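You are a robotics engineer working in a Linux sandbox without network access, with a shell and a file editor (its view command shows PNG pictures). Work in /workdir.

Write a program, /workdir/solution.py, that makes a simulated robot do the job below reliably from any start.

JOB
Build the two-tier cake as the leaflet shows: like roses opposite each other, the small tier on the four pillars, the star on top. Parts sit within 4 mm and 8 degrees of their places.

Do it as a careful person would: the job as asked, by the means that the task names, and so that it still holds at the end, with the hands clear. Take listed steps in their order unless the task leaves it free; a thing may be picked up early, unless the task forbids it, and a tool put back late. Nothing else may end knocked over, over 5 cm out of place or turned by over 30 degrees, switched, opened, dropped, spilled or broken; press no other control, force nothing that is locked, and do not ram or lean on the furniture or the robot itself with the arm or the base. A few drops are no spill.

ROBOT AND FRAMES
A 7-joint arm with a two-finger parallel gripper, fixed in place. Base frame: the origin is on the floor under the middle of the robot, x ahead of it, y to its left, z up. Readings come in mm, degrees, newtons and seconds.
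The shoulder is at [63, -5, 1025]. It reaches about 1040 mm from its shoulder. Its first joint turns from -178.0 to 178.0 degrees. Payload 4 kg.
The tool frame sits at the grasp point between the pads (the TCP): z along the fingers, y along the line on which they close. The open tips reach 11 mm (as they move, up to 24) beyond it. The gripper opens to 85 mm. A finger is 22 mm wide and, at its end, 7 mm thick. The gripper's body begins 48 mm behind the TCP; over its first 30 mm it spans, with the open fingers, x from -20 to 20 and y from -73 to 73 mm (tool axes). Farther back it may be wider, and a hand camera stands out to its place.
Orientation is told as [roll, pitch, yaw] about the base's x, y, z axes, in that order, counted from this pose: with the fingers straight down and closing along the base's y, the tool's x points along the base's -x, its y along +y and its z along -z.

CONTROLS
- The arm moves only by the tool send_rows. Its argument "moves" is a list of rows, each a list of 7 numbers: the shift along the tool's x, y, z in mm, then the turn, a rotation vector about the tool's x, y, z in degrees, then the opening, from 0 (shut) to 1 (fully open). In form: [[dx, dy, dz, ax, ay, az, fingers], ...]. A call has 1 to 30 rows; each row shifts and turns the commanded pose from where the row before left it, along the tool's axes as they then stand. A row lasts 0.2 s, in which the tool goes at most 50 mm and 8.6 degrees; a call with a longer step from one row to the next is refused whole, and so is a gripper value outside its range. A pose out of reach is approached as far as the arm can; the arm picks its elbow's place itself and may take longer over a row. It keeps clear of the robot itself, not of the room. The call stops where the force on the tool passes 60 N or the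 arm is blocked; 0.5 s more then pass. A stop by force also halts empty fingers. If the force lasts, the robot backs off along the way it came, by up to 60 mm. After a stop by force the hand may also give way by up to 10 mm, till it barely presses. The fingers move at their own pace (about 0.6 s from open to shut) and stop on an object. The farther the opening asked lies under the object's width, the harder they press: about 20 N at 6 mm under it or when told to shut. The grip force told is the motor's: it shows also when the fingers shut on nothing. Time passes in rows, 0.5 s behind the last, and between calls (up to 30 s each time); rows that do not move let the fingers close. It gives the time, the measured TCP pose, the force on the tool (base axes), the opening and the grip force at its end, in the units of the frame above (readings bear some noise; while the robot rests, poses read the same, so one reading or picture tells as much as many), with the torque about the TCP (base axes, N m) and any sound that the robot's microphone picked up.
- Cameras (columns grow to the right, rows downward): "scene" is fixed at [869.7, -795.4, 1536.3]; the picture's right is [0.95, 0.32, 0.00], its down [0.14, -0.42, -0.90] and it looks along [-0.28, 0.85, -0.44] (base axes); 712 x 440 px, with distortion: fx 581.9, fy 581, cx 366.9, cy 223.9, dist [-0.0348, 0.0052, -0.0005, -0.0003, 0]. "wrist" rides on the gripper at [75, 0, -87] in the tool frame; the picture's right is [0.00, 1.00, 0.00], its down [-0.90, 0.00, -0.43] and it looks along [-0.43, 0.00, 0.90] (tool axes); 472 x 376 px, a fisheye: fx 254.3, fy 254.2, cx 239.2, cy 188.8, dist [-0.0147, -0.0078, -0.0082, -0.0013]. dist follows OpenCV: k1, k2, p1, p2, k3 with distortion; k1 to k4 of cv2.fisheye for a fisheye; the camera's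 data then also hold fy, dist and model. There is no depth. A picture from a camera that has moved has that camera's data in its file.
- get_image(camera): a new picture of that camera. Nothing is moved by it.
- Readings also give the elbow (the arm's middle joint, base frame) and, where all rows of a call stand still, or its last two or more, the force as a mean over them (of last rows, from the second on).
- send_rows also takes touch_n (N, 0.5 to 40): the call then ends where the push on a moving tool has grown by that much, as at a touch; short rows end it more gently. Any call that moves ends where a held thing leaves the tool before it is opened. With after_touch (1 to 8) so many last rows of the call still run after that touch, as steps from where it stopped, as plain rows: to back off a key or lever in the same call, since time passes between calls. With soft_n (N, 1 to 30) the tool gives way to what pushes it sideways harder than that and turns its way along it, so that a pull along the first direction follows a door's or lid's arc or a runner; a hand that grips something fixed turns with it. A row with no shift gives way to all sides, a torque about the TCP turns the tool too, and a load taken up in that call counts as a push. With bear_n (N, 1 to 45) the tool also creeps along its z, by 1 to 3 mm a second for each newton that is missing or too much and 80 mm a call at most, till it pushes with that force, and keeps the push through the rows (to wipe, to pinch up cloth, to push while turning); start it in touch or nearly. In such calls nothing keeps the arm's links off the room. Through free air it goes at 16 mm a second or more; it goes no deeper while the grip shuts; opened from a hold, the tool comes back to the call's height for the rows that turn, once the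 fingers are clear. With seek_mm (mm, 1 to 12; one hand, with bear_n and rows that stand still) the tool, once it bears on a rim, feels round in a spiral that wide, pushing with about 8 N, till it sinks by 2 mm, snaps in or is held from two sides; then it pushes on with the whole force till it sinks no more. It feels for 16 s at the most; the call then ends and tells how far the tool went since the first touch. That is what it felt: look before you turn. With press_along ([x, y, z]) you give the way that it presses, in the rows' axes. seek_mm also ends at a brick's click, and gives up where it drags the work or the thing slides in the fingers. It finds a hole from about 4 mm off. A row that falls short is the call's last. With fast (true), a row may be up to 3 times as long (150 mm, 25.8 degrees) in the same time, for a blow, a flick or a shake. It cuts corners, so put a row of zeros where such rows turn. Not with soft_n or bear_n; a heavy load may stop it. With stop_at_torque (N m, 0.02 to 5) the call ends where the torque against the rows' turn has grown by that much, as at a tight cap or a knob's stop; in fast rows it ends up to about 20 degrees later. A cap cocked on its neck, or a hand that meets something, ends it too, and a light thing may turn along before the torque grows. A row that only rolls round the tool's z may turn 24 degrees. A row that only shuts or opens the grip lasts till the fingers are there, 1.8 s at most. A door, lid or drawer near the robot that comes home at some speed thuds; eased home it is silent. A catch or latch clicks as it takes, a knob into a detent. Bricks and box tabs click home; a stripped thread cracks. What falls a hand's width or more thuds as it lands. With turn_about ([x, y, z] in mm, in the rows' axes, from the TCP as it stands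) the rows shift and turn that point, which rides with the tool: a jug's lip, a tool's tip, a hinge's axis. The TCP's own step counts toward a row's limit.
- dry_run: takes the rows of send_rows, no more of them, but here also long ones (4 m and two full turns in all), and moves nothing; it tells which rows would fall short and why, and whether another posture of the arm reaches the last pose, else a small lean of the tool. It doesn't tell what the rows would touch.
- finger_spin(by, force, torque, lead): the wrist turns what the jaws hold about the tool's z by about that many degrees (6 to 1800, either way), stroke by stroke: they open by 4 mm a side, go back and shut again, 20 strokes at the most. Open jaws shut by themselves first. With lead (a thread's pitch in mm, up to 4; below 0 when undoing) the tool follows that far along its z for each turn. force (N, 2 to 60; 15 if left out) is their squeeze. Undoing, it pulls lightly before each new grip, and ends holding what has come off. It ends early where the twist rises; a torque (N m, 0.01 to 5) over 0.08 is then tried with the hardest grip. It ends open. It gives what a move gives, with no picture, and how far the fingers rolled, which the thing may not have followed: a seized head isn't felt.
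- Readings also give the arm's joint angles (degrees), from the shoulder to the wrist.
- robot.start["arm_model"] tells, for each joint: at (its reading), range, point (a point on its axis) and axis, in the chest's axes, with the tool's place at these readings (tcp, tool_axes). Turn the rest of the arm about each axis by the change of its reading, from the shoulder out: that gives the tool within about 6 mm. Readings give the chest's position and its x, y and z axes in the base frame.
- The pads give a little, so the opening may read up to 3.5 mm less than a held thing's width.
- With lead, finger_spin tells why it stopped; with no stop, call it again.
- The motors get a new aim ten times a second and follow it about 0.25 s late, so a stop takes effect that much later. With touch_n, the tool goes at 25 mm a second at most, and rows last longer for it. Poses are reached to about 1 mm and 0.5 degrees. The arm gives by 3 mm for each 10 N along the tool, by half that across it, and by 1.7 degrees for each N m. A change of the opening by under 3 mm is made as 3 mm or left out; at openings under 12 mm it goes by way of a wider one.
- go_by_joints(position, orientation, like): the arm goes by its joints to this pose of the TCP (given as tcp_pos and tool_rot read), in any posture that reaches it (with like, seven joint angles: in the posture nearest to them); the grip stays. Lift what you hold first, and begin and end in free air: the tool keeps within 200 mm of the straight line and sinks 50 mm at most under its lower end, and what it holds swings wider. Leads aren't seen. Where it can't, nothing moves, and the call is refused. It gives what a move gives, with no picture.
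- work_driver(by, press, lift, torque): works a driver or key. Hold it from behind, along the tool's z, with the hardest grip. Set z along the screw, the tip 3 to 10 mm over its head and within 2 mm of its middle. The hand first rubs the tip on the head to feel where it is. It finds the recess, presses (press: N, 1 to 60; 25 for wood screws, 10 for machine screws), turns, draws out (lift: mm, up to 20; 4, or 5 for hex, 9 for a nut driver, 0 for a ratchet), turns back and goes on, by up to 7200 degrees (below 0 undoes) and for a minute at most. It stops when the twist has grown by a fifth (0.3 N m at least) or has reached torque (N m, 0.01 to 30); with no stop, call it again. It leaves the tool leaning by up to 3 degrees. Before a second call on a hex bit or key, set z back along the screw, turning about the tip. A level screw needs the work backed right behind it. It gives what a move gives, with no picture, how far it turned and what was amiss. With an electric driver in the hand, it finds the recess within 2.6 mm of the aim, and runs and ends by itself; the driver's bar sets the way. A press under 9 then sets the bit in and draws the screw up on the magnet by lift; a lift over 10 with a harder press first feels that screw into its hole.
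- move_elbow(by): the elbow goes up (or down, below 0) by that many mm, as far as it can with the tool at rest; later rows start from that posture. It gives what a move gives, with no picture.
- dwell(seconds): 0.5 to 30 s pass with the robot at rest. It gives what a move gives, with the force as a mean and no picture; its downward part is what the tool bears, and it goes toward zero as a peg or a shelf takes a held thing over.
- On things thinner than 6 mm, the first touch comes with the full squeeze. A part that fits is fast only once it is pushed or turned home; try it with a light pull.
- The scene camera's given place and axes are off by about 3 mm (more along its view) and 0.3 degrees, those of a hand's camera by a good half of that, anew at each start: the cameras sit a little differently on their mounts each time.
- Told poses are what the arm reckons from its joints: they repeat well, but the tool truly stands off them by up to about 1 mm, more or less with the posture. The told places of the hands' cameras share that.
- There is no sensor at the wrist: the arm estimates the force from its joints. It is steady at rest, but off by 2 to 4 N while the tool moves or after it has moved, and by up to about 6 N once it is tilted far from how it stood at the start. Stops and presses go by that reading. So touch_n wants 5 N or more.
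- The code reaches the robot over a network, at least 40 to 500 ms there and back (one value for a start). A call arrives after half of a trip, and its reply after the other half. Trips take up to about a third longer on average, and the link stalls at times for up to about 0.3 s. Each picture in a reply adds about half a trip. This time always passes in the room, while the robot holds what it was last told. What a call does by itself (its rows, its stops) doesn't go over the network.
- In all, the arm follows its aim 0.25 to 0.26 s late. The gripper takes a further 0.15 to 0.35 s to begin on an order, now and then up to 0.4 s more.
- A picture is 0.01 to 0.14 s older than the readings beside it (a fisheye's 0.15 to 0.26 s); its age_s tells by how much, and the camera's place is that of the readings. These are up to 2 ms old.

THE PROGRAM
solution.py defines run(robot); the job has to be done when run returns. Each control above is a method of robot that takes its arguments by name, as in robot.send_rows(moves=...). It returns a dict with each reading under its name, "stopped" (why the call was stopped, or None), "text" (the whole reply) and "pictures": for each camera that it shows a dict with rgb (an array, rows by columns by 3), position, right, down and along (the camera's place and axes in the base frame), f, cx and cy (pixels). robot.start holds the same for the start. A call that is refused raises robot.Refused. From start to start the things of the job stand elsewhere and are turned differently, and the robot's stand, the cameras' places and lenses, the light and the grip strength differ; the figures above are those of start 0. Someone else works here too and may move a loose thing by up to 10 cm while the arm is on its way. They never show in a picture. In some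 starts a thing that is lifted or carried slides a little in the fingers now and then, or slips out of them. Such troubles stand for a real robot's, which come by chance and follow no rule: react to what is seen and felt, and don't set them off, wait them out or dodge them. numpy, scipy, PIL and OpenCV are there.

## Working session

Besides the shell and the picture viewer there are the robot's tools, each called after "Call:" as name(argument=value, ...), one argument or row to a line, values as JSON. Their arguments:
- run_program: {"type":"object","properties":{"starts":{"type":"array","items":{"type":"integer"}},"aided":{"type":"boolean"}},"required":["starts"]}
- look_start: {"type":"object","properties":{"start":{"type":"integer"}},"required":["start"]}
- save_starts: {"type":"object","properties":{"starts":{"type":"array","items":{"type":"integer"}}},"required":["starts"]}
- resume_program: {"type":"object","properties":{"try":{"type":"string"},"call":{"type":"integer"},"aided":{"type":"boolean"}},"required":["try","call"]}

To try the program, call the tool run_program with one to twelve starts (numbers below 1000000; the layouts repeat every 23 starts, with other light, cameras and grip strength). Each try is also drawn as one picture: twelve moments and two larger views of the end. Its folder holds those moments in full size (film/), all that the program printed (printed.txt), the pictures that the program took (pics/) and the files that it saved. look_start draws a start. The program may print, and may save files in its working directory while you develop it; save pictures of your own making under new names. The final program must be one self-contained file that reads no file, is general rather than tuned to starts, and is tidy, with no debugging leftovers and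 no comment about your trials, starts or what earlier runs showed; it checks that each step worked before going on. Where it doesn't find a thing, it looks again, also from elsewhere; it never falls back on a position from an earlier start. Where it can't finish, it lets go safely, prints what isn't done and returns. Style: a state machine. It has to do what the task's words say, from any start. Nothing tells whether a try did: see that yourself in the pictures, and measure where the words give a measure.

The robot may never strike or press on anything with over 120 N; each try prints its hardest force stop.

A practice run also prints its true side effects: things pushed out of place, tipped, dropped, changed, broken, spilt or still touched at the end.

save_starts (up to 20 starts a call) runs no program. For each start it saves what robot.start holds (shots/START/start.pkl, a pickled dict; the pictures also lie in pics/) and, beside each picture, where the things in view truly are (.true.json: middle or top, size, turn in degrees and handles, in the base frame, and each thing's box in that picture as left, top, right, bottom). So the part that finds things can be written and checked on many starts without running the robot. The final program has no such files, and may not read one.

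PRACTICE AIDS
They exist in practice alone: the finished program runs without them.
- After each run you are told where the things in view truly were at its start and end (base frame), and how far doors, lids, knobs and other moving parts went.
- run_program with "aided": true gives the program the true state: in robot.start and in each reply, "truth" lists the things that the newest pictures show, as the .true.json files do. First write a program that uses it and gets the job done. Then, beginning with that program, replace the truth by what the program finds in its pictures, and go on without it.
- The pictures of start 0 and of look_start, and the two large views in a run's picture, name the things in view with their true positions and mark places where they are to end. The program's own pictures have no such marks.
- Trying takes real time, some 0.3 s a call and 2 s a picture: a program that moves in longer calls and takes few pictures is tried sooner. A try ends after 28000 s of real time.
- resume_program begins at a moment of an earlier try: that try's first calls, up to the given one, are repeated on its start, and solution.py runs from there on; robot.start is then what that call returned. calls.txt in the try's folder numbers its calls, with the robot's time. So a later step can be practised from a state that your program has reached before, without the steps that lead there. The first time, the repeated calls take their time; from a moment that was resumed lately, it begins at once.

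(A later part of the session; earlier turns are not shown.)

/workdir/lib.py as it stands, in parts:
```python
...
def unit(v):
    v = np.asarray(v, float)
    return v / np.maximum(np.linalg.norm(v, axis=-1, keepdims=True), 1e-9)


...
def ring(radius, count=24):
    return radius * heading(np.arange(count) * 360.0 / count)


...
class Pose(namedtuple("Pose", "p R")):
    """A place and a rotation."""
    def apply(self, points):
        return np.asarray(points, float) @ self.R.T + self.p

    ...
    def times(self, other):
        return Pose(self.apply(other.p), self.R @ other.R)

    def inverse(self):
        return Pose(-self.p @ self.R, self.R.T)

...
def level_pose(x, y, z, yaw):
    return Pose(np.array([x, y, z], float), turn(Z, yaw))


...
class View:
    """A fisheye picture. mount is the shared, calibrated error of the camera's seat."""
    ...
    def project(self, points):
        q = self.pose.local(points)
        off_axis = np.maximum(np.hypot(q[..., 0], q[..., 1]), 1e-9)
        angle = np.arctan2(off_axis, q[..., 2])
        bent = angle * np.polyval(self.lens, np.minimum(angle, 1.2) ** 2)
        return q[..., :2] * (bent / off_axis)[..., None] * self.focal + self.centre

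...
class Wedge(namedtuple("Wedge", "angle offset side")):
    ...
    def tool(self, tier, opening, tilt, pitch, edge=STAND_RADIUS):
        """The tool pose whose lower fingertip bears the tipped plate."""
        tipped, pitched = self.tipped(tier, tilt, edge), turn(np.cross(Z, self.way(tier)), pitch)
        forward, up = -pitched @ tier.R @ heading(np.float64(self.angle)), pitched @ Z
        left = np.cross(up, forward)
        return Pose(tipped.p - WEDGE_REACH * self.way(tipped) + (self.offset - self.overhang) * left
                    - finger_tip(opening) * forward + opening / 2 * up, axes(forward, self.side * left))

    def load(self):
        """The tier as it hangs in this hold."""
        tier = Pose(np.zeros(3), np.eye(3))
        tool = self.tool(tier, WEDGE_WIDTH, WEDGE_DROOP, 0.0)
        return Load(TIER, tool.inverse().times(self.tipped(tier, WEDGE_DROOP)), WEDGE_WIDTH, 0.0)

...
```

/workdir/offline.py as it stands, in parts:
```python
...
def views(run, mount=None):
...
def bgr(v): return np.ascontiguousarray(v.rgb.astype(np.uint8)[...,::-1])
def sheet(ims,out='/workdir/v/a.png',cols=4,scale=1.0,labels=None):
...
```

View /workdir/v/a.png

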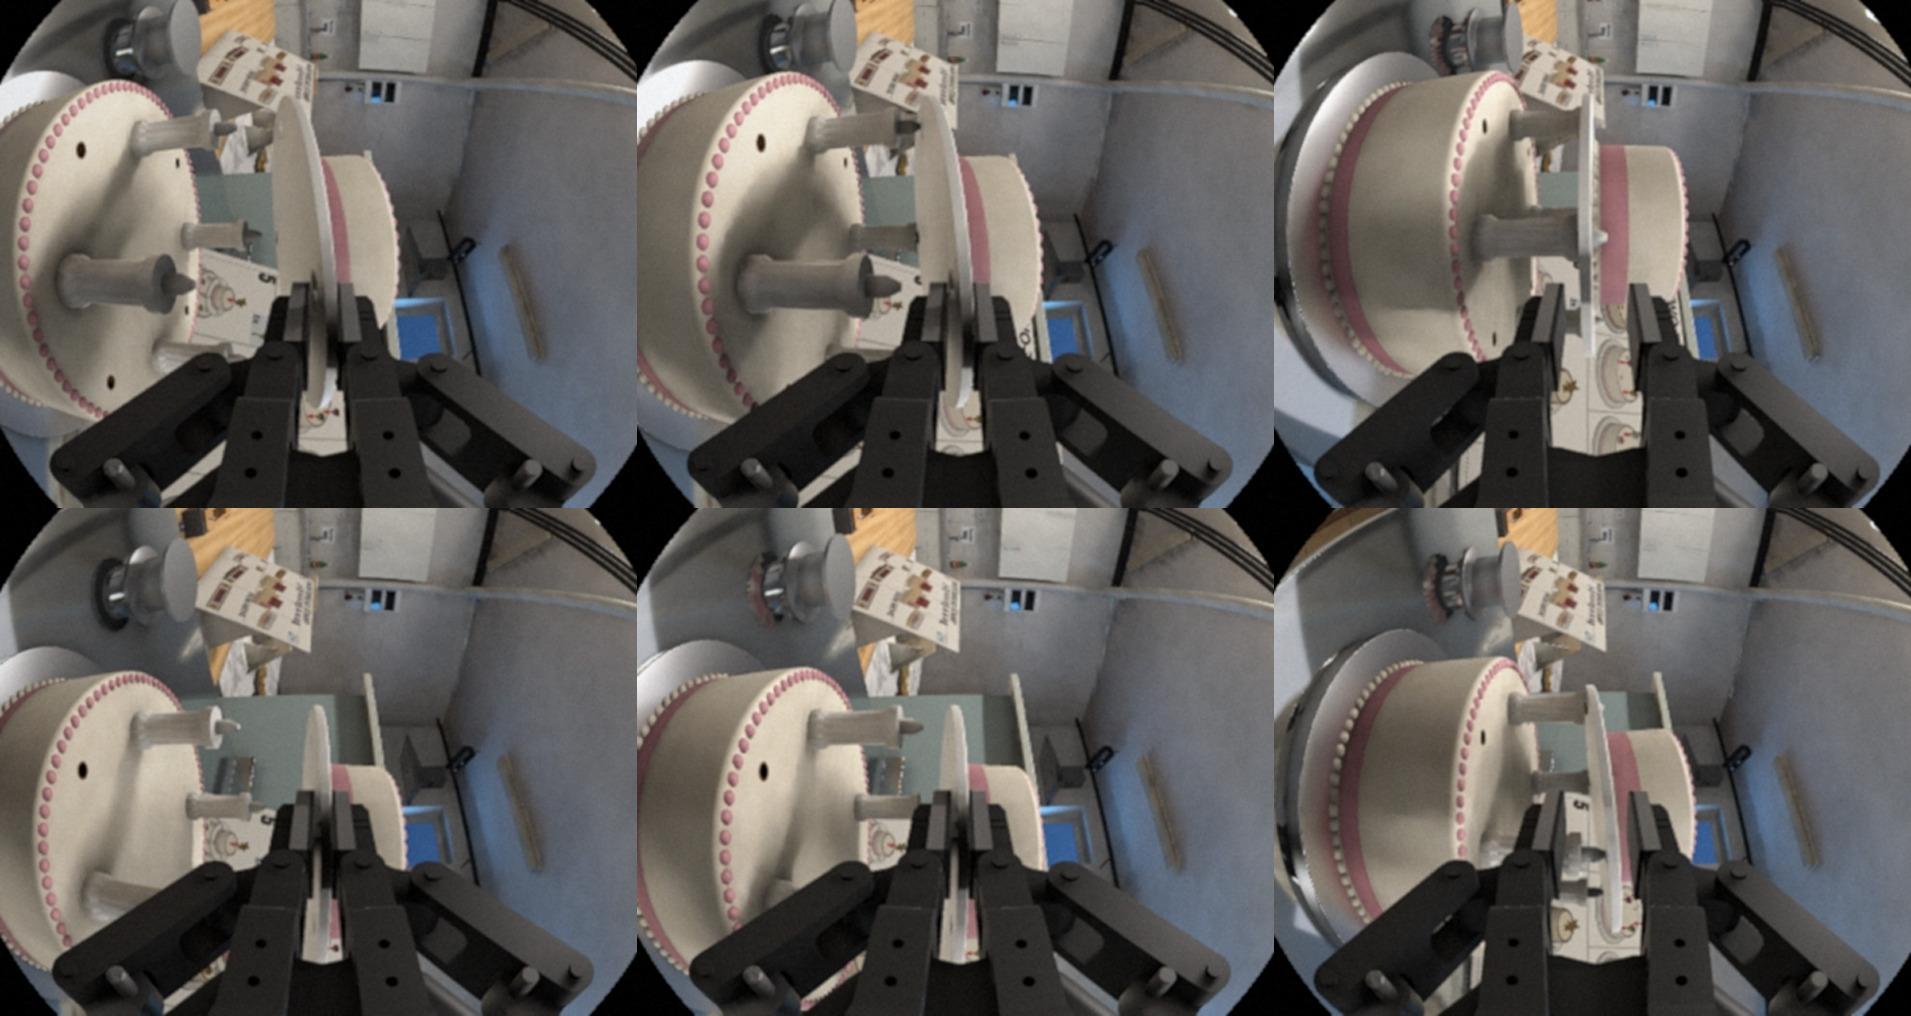

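```bash
cd /workdir && cat >> offline.py <<'EOF'
def picview(path, mount, opening):
    """A view from a saved picture and its json."""
    d=json.load(open(path[:-4]+'.json')); d['rgb']=cv2.imread(path)[...,::-1]
    v=View(d,None,opening,np.array(mount,float))
    cam=Pose(np.array([75.,0,-87]),np.column_stack([[0,1,0],unit([-.9,0,-.43]),unit([-.43,0,.9])]))
    V0=views('012')[0]; cam=V0.tool.inverse().times(V0.told)
    v.tool=v.told.times(cam.inverse()); return v
def draw(v,pts,s=3,col=(0,255,0),im=None):
    im=cv2.resize(bgr(v),None,fx=s,fy=s,interpolation=cv2.INTER_CUBIC) if im is None else im
    for p in (v.project(pts)+.5)*s-.5: cv2.circle(im,(int(round(p[0])),int(round(p[1]))),1,col,-1)
    return im
EOF
cat > t13.py <<'EOF'
from offline import *
M=[-0.196, 1.07, -0.896, -0.172, 0.257, -0.063]
f=sorted(glob.glob('runs/026_start0/pics/*wrist.png'))
v=picview(f[-11],M,66); tier=level_pose(255.7,502.9,894.8,-45)
V=views('012'); ims=[]
for v,t in ((v,tier),(V[57],tier)):
    im=None
    for r,z,c in ((82,0,(0,255,0)),(82,4,(0,255,0)),(50.5,24,(255,0,0)),(47,52,(255,255,0)),(50,49,(0,0,255))):
        im=draw(v,t.apply(ring(r,90)+z*Z),4,c,im)
    ims.append(im[200:1300,750:1450])
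sheet(ims,cols=2,scale=0.9)
EOF
python3 t13.py
```

```text
(no output)
```

View /workdir/v/a.png

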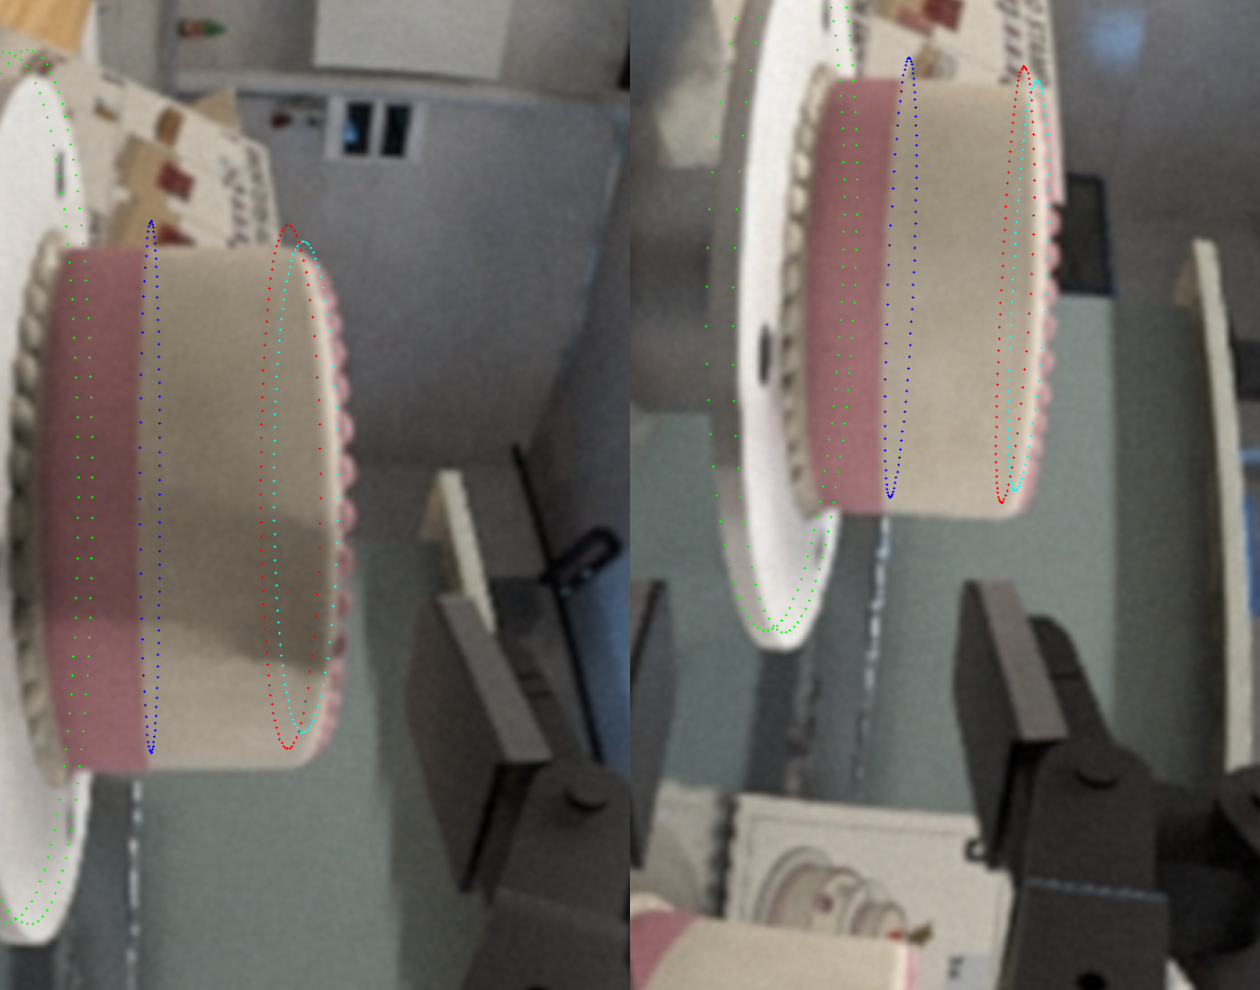

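```bash
cd /workdir && wc -l src/*.py dev/*.py && cat mk.sh && cat src/a_head.py src/b_cam.py src/c_model.py
```

```text
  170 src/a_head.py
   82 src/b_cam.py
  163 src/c_model.py
   97 src/d_arm.py
  261 src/e_see.py
  244 src/f_parts.py
  346 src/g_plan.py
  396 src/h_job.py
    4 src/z_run.py
   38 dev/hooks.py
   28 dev/run.py
    1 dev/skip.py
   39 dev/survey.py
   16 dev/x0.py
   23 dev/x1.py
   29 dev/x2.py
 1937 total
#!/bin/bash
# usage: mk.sh [extra files]  -> solution.py (and lib.py for offline use)
cd /workdir; cat src/[a-w]_*.py > lib.py; cat lib.py "$@" > solution.py; python3 -m py_compile solution.py
"""Builds the two-tier cake of the leaflet: roses, pillars, small tier, star.

Lengths are in mm, angles in degrees, places in the robot's base frame unless noted.
"""
import enum
import functools
import itertools
from collections import namedtuple

import cv2
import numpy as np
from scipy import ndimage
from scipy.optimize import least_squares
from scipy.spatial.transform import Rotation

# --------------------------------------------------------------------------------------
# Dimensions of the kit and of the hand
# --------------------------------------------------------------------------------------
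COUNTER_HEIGHT = 850.0          # nominal; measured anew from the large tier
CAKE_HEIGHT, CAKE_RADIUS, BOARD_RADIUS = 82.0, 101.0, 125.0
ROSE_HOLES = [(78.0, 0), (0, 78.0), (-78.0, 0), (0, -78.0)]
PILLAR_HOLES = [(46.7, 46.7), (-46.7, 46.7), (-46.7, -46.7), (46.7, -46.7)]
ROSE_HOLE, PILLAR_HOLE, PLATE_HOLE, STAR_HOLE = 6.9, 12.1, 10.3, 7.5    # diameters

# The bench frame has its origin on the counter under the star's socket in the rack,
# x along the rack, away from the cakes, and y towards the wall.
RACK_HEIGHT, SOCKET_DEPTH = 30.0, 25.0
RACK_OUTLINE = (-130.0, 130.0, -82.0, 21.0)
RACK_ROSE_SOCKETS = [(-90.0, -60.0), (-30.0, -60.0), (30.0, -60.0), (90.0, -60.0)]
RACK_PILLAR_SOCKETS = [(-112.0, 0), (-60.0, 0), (60.0, 0), (112.0, 0)]
COUNTER_FRONT, COUNTER_END = -124.0, -665.0
LEAFLET_WIDTH, LEAFLET_LENGTH, LEAFLET_LEAN = 420.0, 303.0, 29.0

# A part's own origin is the point by which it is gripped; its axis runs to its tip.
ROSE_TIP, ROSE_BASE, ROSE_MIDDLE, ROSE_TOP, ROSE_RADIUS = 40.0, 9.5, 1.5, -9.0, 13.0
PILLAR_TIP, PILLAR_BASE, PILLAR_CAP, PILLAR_TOP, PILLAR_RADIUS = 106.0, 36.0, -12.0, -24.0, 11.0
STAR_TIP, STAR_RADIUS, STAR_THICKNESS = 72.0, 26.0, 6.0
PLATE_RADIUS, PLATE_THICKNESS, STAND_HEIGHT, STAND_RADIUS = 82.0, 4.0, 45.0, 36.0
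TIER_RADIUS, TIER_HEIGHT = 50.0, 52.0

FULL_OPENING, FINGER_WIDTH = 85.0, 22.0
SPARE_OPENING = 11.0            # how much wider than a part the fingers come and go
APPROACH, HOVER = 45.0, 20.0    # the last straight way to a part; a tip's height over its hole
POLE, POLE_RADIUS = np.array([-61.0, 174.0]), 30.0          # the mast on the robot's stand

X, Y, Z = np.eye(3)
FINGERS_DOWN = np.diag([-1.0, 1.0, -1.0])


class Trouble(Exception):
    """A step did not work; the state machine decides how to go on."""


# --------------------------------------------------------------------------------------
# Geometry
# --------------------------------------------------------------------------------------
def unit(v):
    v = np.asarray(v, float)
    return v / np.maximum(np.linalg.norm(v, axis=-1, keepdims=True), 1e-9)


def length(v):
    return np.linalg.norm(v, axis=-1)


def dot(a, b):
    return np.sum(a * b, axis=-1)


def sin(angle):
    return np.sin(np.radians(angle))


def cos(angle):
    return np.cos(np.radians(angle))


def angle_between(a, b):
    return np.degrees(np.arccos(np.clip(dot(unit(a), unit(b)), -1, 1)))


def heading(angle):
    """The level direction at that angle from the base's x."""
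    return np.stack([cos(angle), sin(angle), np.zeros_like(angle, float)], -1)


def bearing(v):
    return np.degrees(np.arctan2(v[..., 1], v[..., 0]))


def wrap(angle, period=360.0):
    return (angle + period / 2) % period - period / 2


def turn(axis, angle):
    return Rotation.from_rotvec(unit(axis) * np.asarray(angle, float)[..., None],
                                degrees=True).as_matrix()


def axes(z, x):
    """The rotation with that z axis whose x axis is nearest to x."""
    z = unit(z)
    x = unit(x - z * dot(x, z)[..., None])
    z = np.broadcast_to(z, x.shape)
    return np.stack([x, np.cross(z, x), z], -1)


def ring(radius, count=24):
    return radius * heading(np.arange(count) * 360.0 / count)


def flat(points):
    """Points of a plane as points in space."""
    return np.pad(np.asarray(points, float), ((0, 0), (0, 1)))


class Pose(namedtuple("Pose", "p R")):
    """A place and a rotation."""

    def apply(self, points):
        return np.asarray(points, float) @ self.R.T + self.p

    def local(self, points):
        return (np.asarray(points, float) - self.p) @ self.R

    def times(self, other):
        return Pose(self.apply(other.p), self.R @ other.R)

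    def inverse(self):
        return Pose(-self.p @ self.R, self.R.T)

    def shifted(self, by):
        return Pose(self.p + by, self.R)

    def turned(self, axis, angle, about):
        rotation = turn(axis, angle)
        return Pose(about + rotation @ (self.p - about), rotation @ self.R)

    def gap(self, other):
        """Distance and angle to another pose."""
        angle = Rotation.from_matrix(self.R.T @ other.R).magnitude()
        return length(other.p - self.p), np.degrees(angle)

    @property
    def yaw(self):
        return bearing(self.R[:, 0])

    @property
    def axis(self):
        return self.R[:, 2]


def level_pose(x, y, z, yaw):
    return Pose(np.array([x, y, z], float), turn(Z, yaw))


def stacked(poses):
    return np.array([pose.p for pose in poses]), np.array([pose.R for pose in poses])


def line(start, goal, step=8.0, swing=4.0):
    """Poses along the straight way from start (left out) to goal."""
    distance, angle = start.gap(goal)
    count = int(max(1, np.ceil(distance / step), np.ceil(angle / swing)))
    shares = np.arange(1, count + 1)[:, None] / count
    whole = Rotation.from_matrix(start.R.T @ goal.R).as_rotvec()
    rotations = start.R @ Rotation.from_rotvec(shares * whole).as_matrix()
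    return [Pose(p, R) for p, R in zip(start.p + shares * (goal.p - start.p), rotations)]


# --------------------------------------------------------------------------------------
# The wrist camera
# --------------------------------------------------------------------------------------
class View:
    """A fisheye picture. mount is the shared, calibrated error of the camera's seat."""

    def __init__(self, picture, tool, opening, mount):
        self.rgb = np.asarray(picture["rgb"], np.float32)
        self.tool, self.opening, self.mount = tool, opening, mount
        left, _, right = np.linalg.svd(
            np.column_stack([picture["right"], picture["down"], picture["along"]]))
        self.told = Pose(np.array(picture["position"], float), left @ right)
        self.focal = np.array([picture["f"], picture["fy"]], float)
        self.centre = np.array([picture["cx"], picture["cy"]], float)
        self.lens = np.r_[np.asarray(picture["dist"], float)[::-1], 1.0]
        self.tints = {}

    @property
    def pose(self):
        error = Rotation.from_rotvec(self.mount[3:], degrees=True).as_matrix()
        return self.told.times(Pose(self.mount[:3], error))

    @property
    def eye(self):
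        return self.told.apply(self.mount[:3])

    def project(self, points):
        q = self.pose.local(points)
        off_axis = np.maximum(np.hypot(q[..., 0], q[..., 1]), 1e-9)
        angle = np.arctan2(off_axis, q[..., 2])
        bent = angle * np.polyval(self.lens, np.minimum(angle, 1.2) ** 2)
        return q[..., :2] * (bent / off_axis)[..., None] * self.focal + self.centre

    def ray(self, pixels):
        offset = (np.asarray(pixels, float) - self.centre) / self.focal
        bent = angle = np.maximum(length(offset), 1e-9)
        for _ in range(10):
            angle = bent / np.polyval(self.lens, np.minimum(angle, 1.2) ** 2)
        return np.concatenate([offset * (np.sin(angle) / bent)[..., None],
                               np.cos(angle)[..., None]], -1) @ self.pose.R.T

    def on_plane(self, pixels, point, normal=Z):
        rays = self.ray(pixels)
        return self.eye + rays * (dot(point - self.eye, normal) / dot(rays, normal))[..., None]

    def sample(self, image, points):
        """The image's values where these points show."""
        pixels = self.project(points).astype(np.float32)
        rows = np.resize(pixels, (-(-pixels.size // 2048), 1024, 2))
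        values = cv2.remap(image, rows, None, cv2.INTER_LINEAR)
        values = values.reshape((-1,) + image.shape[2:])[:pixels.size // 2]
        return values.reshape(pixels.shape[:-1] + image.shape[2:])

    @property
    def unhidden(self):
        """1 where the picture shows the room, 0 on the hand and beyond the lens's rim."""
        if not hasattr(self, "_unhidden"):
            mask = np.zeros(self.rgb.shape[:2], np.float32)
            cv2.circle(mask, tuple(int(c) for c in self.centre), int(0.99 * self.focal[0]), 1.0, -1)
            mask[:2] = mask[-2:] = mask[:, :2] = mask[:, -2:] = 0
            for corners in finger_solids(self.opening):
                pixels = self.project(self.tool.apply(corners)).round().astype(np.int32)
                cv2.fillConvexPoly(mask, cv2.convexHull(pixels), 0.0)
            self._unhidden = cv2.erode(mask, np.ones((3, 3), np.uint8))
        return self._unhidden

    def sees(self, points):
        return self.sample(self.unhidden, points) > 0.99

    def scale(self, point):
        """Pixels for each mm at that point."""
        return self.focal[0] / length(point - self.eye)


def intersect(eyes, rays):
    """The point nearest to all rays, and its largest distance from one."""
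    eyes, rays = np.asarray(eyes), np.asarray(rays)
    across = np.eye(3) - rays[:, :, None] * rays[:, None, :]
    point = np.linalg.lstsq(across.sum(0), np.einsum("nij,nj->i", across, eyes), rcond=None)[0]
    return point, length(np.einsum("nij,nj->ni", across, point - eyes)).max()


# --------------------------------------------------------------------------------------
# Shapes of the hand and of the obstacles
# --------------------------------------------------------------------------------------
def finger_tip(opening):
    """How far the fingertips reach beyond the TCP."""
    return np.sqrt(57.0 ** 2 - (opening / 2 - 5.5) ** 2) - 32.0


def finger_sections(opening):
    """The links of the finger at +y: (half width along x, outline in y and z)."""
    pad, tip = opening / 2, finger_tip(opening)
    elbow = (np.interp(opening, [0, 40, 85], [63, 68, 73]),
             np.interp(opening, [0, 40, 85], [-59, -75, -90]))
    return [
        (11.0, [(pad, tip), (pad + 7, tip), (pad + 7, tip - 38), (pad, tip - 38)]),
        (8.5, [(pad + 7, tip - 7), (pad + 13.5, tip - 7), (pad + 13.5, tip - 38),
               (pad + 7, tip - 38)]),
        (15.0, [(pad + 2, tip - 38), (pad + 14, tip - 37), (pad + 32, tip - 45),
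                (pad + 33, tip - 56), (pad + 2, tip - 56)]),
        (19.5, [(pad + 2, tip - 56), (pad + 35, tip - 55), (elbow[0], elbow[1] + 4),
                (elbow[0] - 2, elbow[1] - 8), (30, -95), (8, -85)]),
    ]


def finger_solids(opening):
    """The corners of the convex pieces of both fingers and the palm, in the tool frame."""
    solids = [np.array(list(itertools.product((-12, 12), (-30, 30), (-48, -90))), float)]
    for (half, outline), side in itertools.product(finger_sections(opening), (-1, 1)):
        solids.append(np.array([(x, side * y, z) for x in (-half, half) for y, z in outline]))
    return solids


@functools.lru_cache(maxsize=64)
def hand_spheres(opening):
    """Rows of x, y, z and radius that cover the hand, its cameras and the last link."""
    spheres = []
    for (half, outline), side in itertools.product(finger_sections(opening), (-1, 1)):
        for a, b in zip(outline, outline[1:] + outline[:1]):
            count = int(np.ceil(length(np.subtract(b, a)) / (9 if half < 12 else 14)))
            spheres += [(x, side * y, z, 0) for y, z in np.linspace(a, b, count, endpoint=False)
                        for x in (-half, 0, half)]
    spheres += [(0, y, -68, 21) for y in (-20, 0, 20)]
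    spheres += [(0, 0, z, 39) for z in range(-105, -170, -16)]
    spheres += [(0, 0, z, 47) for z in range(-190, -330, -24)]
    spheres += [(x, y, z, 1) for x in (-56, -43, -30) for y in (-17, 0, 17)
                for z in (-80, -93, -106, -120)]
    spheres += [(80, y, -100, 21) for y in (-8, 8)] + [(52, 0, -118, 14)]
    spheres += [(x, y, -150, 20) for x in (45, 62) for y in (-30, -10, 10, 30)]
    return np.array(spheres, float)


class Box:
    def __init__(self, frame, xs, ys, zs):
        spans = np.array([xs, ys, zs], float)
        self.frame = Pose(frame.apply(spans.mean(1)), frame.R)
        self.half = np.abs(spans[:, 1] - spans[:, 0]) / 2

    def distance(self, points):
        beyond = np.abs(self.frame.local(points)) - self.half
        return length(np.maximum(beyond, 0)) + np.minimum(beyond.max(-1), 0)


class Cylinder:
    def __init__(self, point, axis, radius, start, end):
        self.middle = point + axis * (start + end) / 2
        self.axis, self.radius, self.half = axis, radius, abs(end - start) / 2

    def distance(self, points):
        offset = points - self.middle
        along = offset @ self.axis
        out = np.sqrt(np.maximum(dot(offset, offset) - along ** 2, 0)) - self.radius
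        up = np.abs(along) - self.half
        return np.hypot(np.maximum(out, 0), np.maximum(up, 0)) + np.minimum(np.maximum(out, up), 0)


def clearance(solids, places, rotations, spheres):
    """For each tool pose, the least gap between the spheres and the solids."""
    points = spheres[:, :3] @ np.swapaxes(rotations, 1, 2) + places[:, None]
    reach = (length(spheres[:, :3]) + spheres[:, 3]).max()
    least = np.full(len(places), 100.0)
    for solid in solids:
        near = (solid.distance(places) < reach + least) & (least > -5)
        if near.any():
            gaps = (solid.distance(points[near]) - spheres[:, 3]).min(1)
            least[near] = np.minimum(least[near], gaps)
    return least


# --------------------------------------------------------------------------------------
# The arm's reach
# --------------------------------------------------------------------------------------
class Kinematics:
    """The arm as ball joint, hinge and ball joint, with the elbow near its top."""

    SWIVELS = np.array([-45.0, -30.0, -15.0, 0.0, 15.0, 30.0, 45.0])
    FLANGE = np.diag([-1.0, -1.0, 1.0])

    def __init__(self, start):
        model = start["arm_model"]
        points = np.array(model["point"], float) + start["chest position"]
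        self.shoulder = np.array([points[0, 0], points[0, 1], points[1, 2]])
        self.upper, self.fore = length(points[3] - points[1]), length(points[5] - points[3])
        self.hand = length(np.add(model["tcp"], start["chest position"]) - points[5])
        self.limit = np.array(model["range"], float)[:, 1]

    def solve(self, places, rotations):
        """Joint angles for each pose, and their strain: about 0 at ease, inf out of reach."""
        wrist = (places - self.hand * rotations[:, :, 2])[:, None]
        span = length(wrist - self.shoulder)[..., None]
        along = (wrist - self.shoulder) / span
        up = unit(Z - along * along[..., 2:])
        near = np.clip((self.upper ** 2 + span ** 2 - self.fore ** 2) / (2 * self.upper * span),
                       -1, 1)
        swivel = self.SWIVELS[None, :, None]
        upper = near * along + np.sqrt(1 - near ** 2) * (
            cos(swivel) * up + sin(swivel) * np.cross(along, up))
        elbow = self.shoulder + self.upper * upper
        fore = unit(wrist - elbow)
        hinge = unit(np.cross(upper, fore))
        frame = np.stack([np.cross(hinge, fore), hinge, fore], -1)
        m = np.swapaxes(frame, -1, -2) @ (rotations @ self.FLANGE)[:, None]

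        forward = np.sign(dot(np.cross(Z, upper), hinge) + 1e-9)
        q1 = bearing(upper * forward[..., None])
        side = heading(q1 + 90)
        joints = np.stack([
            q1, angle_between(upper, Z) * forward,
            -np.degrees(np.arctan2(dot(np.cross(side, hinge), upper), dot(side, hinge))),
            angle_between(upper, fore), -bearing(m[..., :2, 2]),
            np.degrees(np.arccos(np.clip(m[..., 2, 2], -1, 1))),
            -np.degrees(np.arctan2(m[..., 2, 1], -m[..., 2, 0]))], -1)

        shares = np.linspace(0, 1, 5)[:, None, None, None]
        links = np.concatenate([self.shoulder + shares * (elbow - self.shoulder),
                                elbow + shares * (wrist - elbow),
                                np.broadcast_to(wrist + shares * (places[:, None] - wrist),
                                                (5,) + elbow.shape)])
        from_pole = length(links[..., :2] - POLE).min(0) - POLE_RADIUS - 65
        from_base = length(links[10:, ..., :2] - self.shoulder[:2]).min(0) - 150
        room = np.stack([self.limit[3] - 3 - joints[..., 3], joints[..., 3] - 14,
                         self.limit[4] - 10 - np.abs(joints[..., 4]),
                         self.limit[5] - 4 - joints[..., 5], joints[..., 5] - 12,
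                         self.limit[6] - 7 - np.abs(joints[..., 6]),
                         from_pole / 3, from_base / 3], -1)
        strain = np.exp(-np.maximum(room, 0) / 8).sum(-1) + (self.SWIVELS / 45) ** 2
        strain[room.min(-1) < 0] = np.inf
        best, rows = strain.argmin(1), np.arange(len(places))
        return joints[rows, best], strain[rows, best]

    def strain(self, poses):
        return self.solve(*stacked(poses))[1]

    def rotations(self, joints):
        """The tool's rotations at these joint angles."""
        result = np.eye(3)
        for axis, angles in zip((Z, Y, -Z, Y, -Z, Y, -Z), joints.T):
            result = result @ turn(axis, angles)
        return result @ self.FLANGE

    def outward(self, point):
        return unit((point - self.shoulder) * [1, 1, 0])
```

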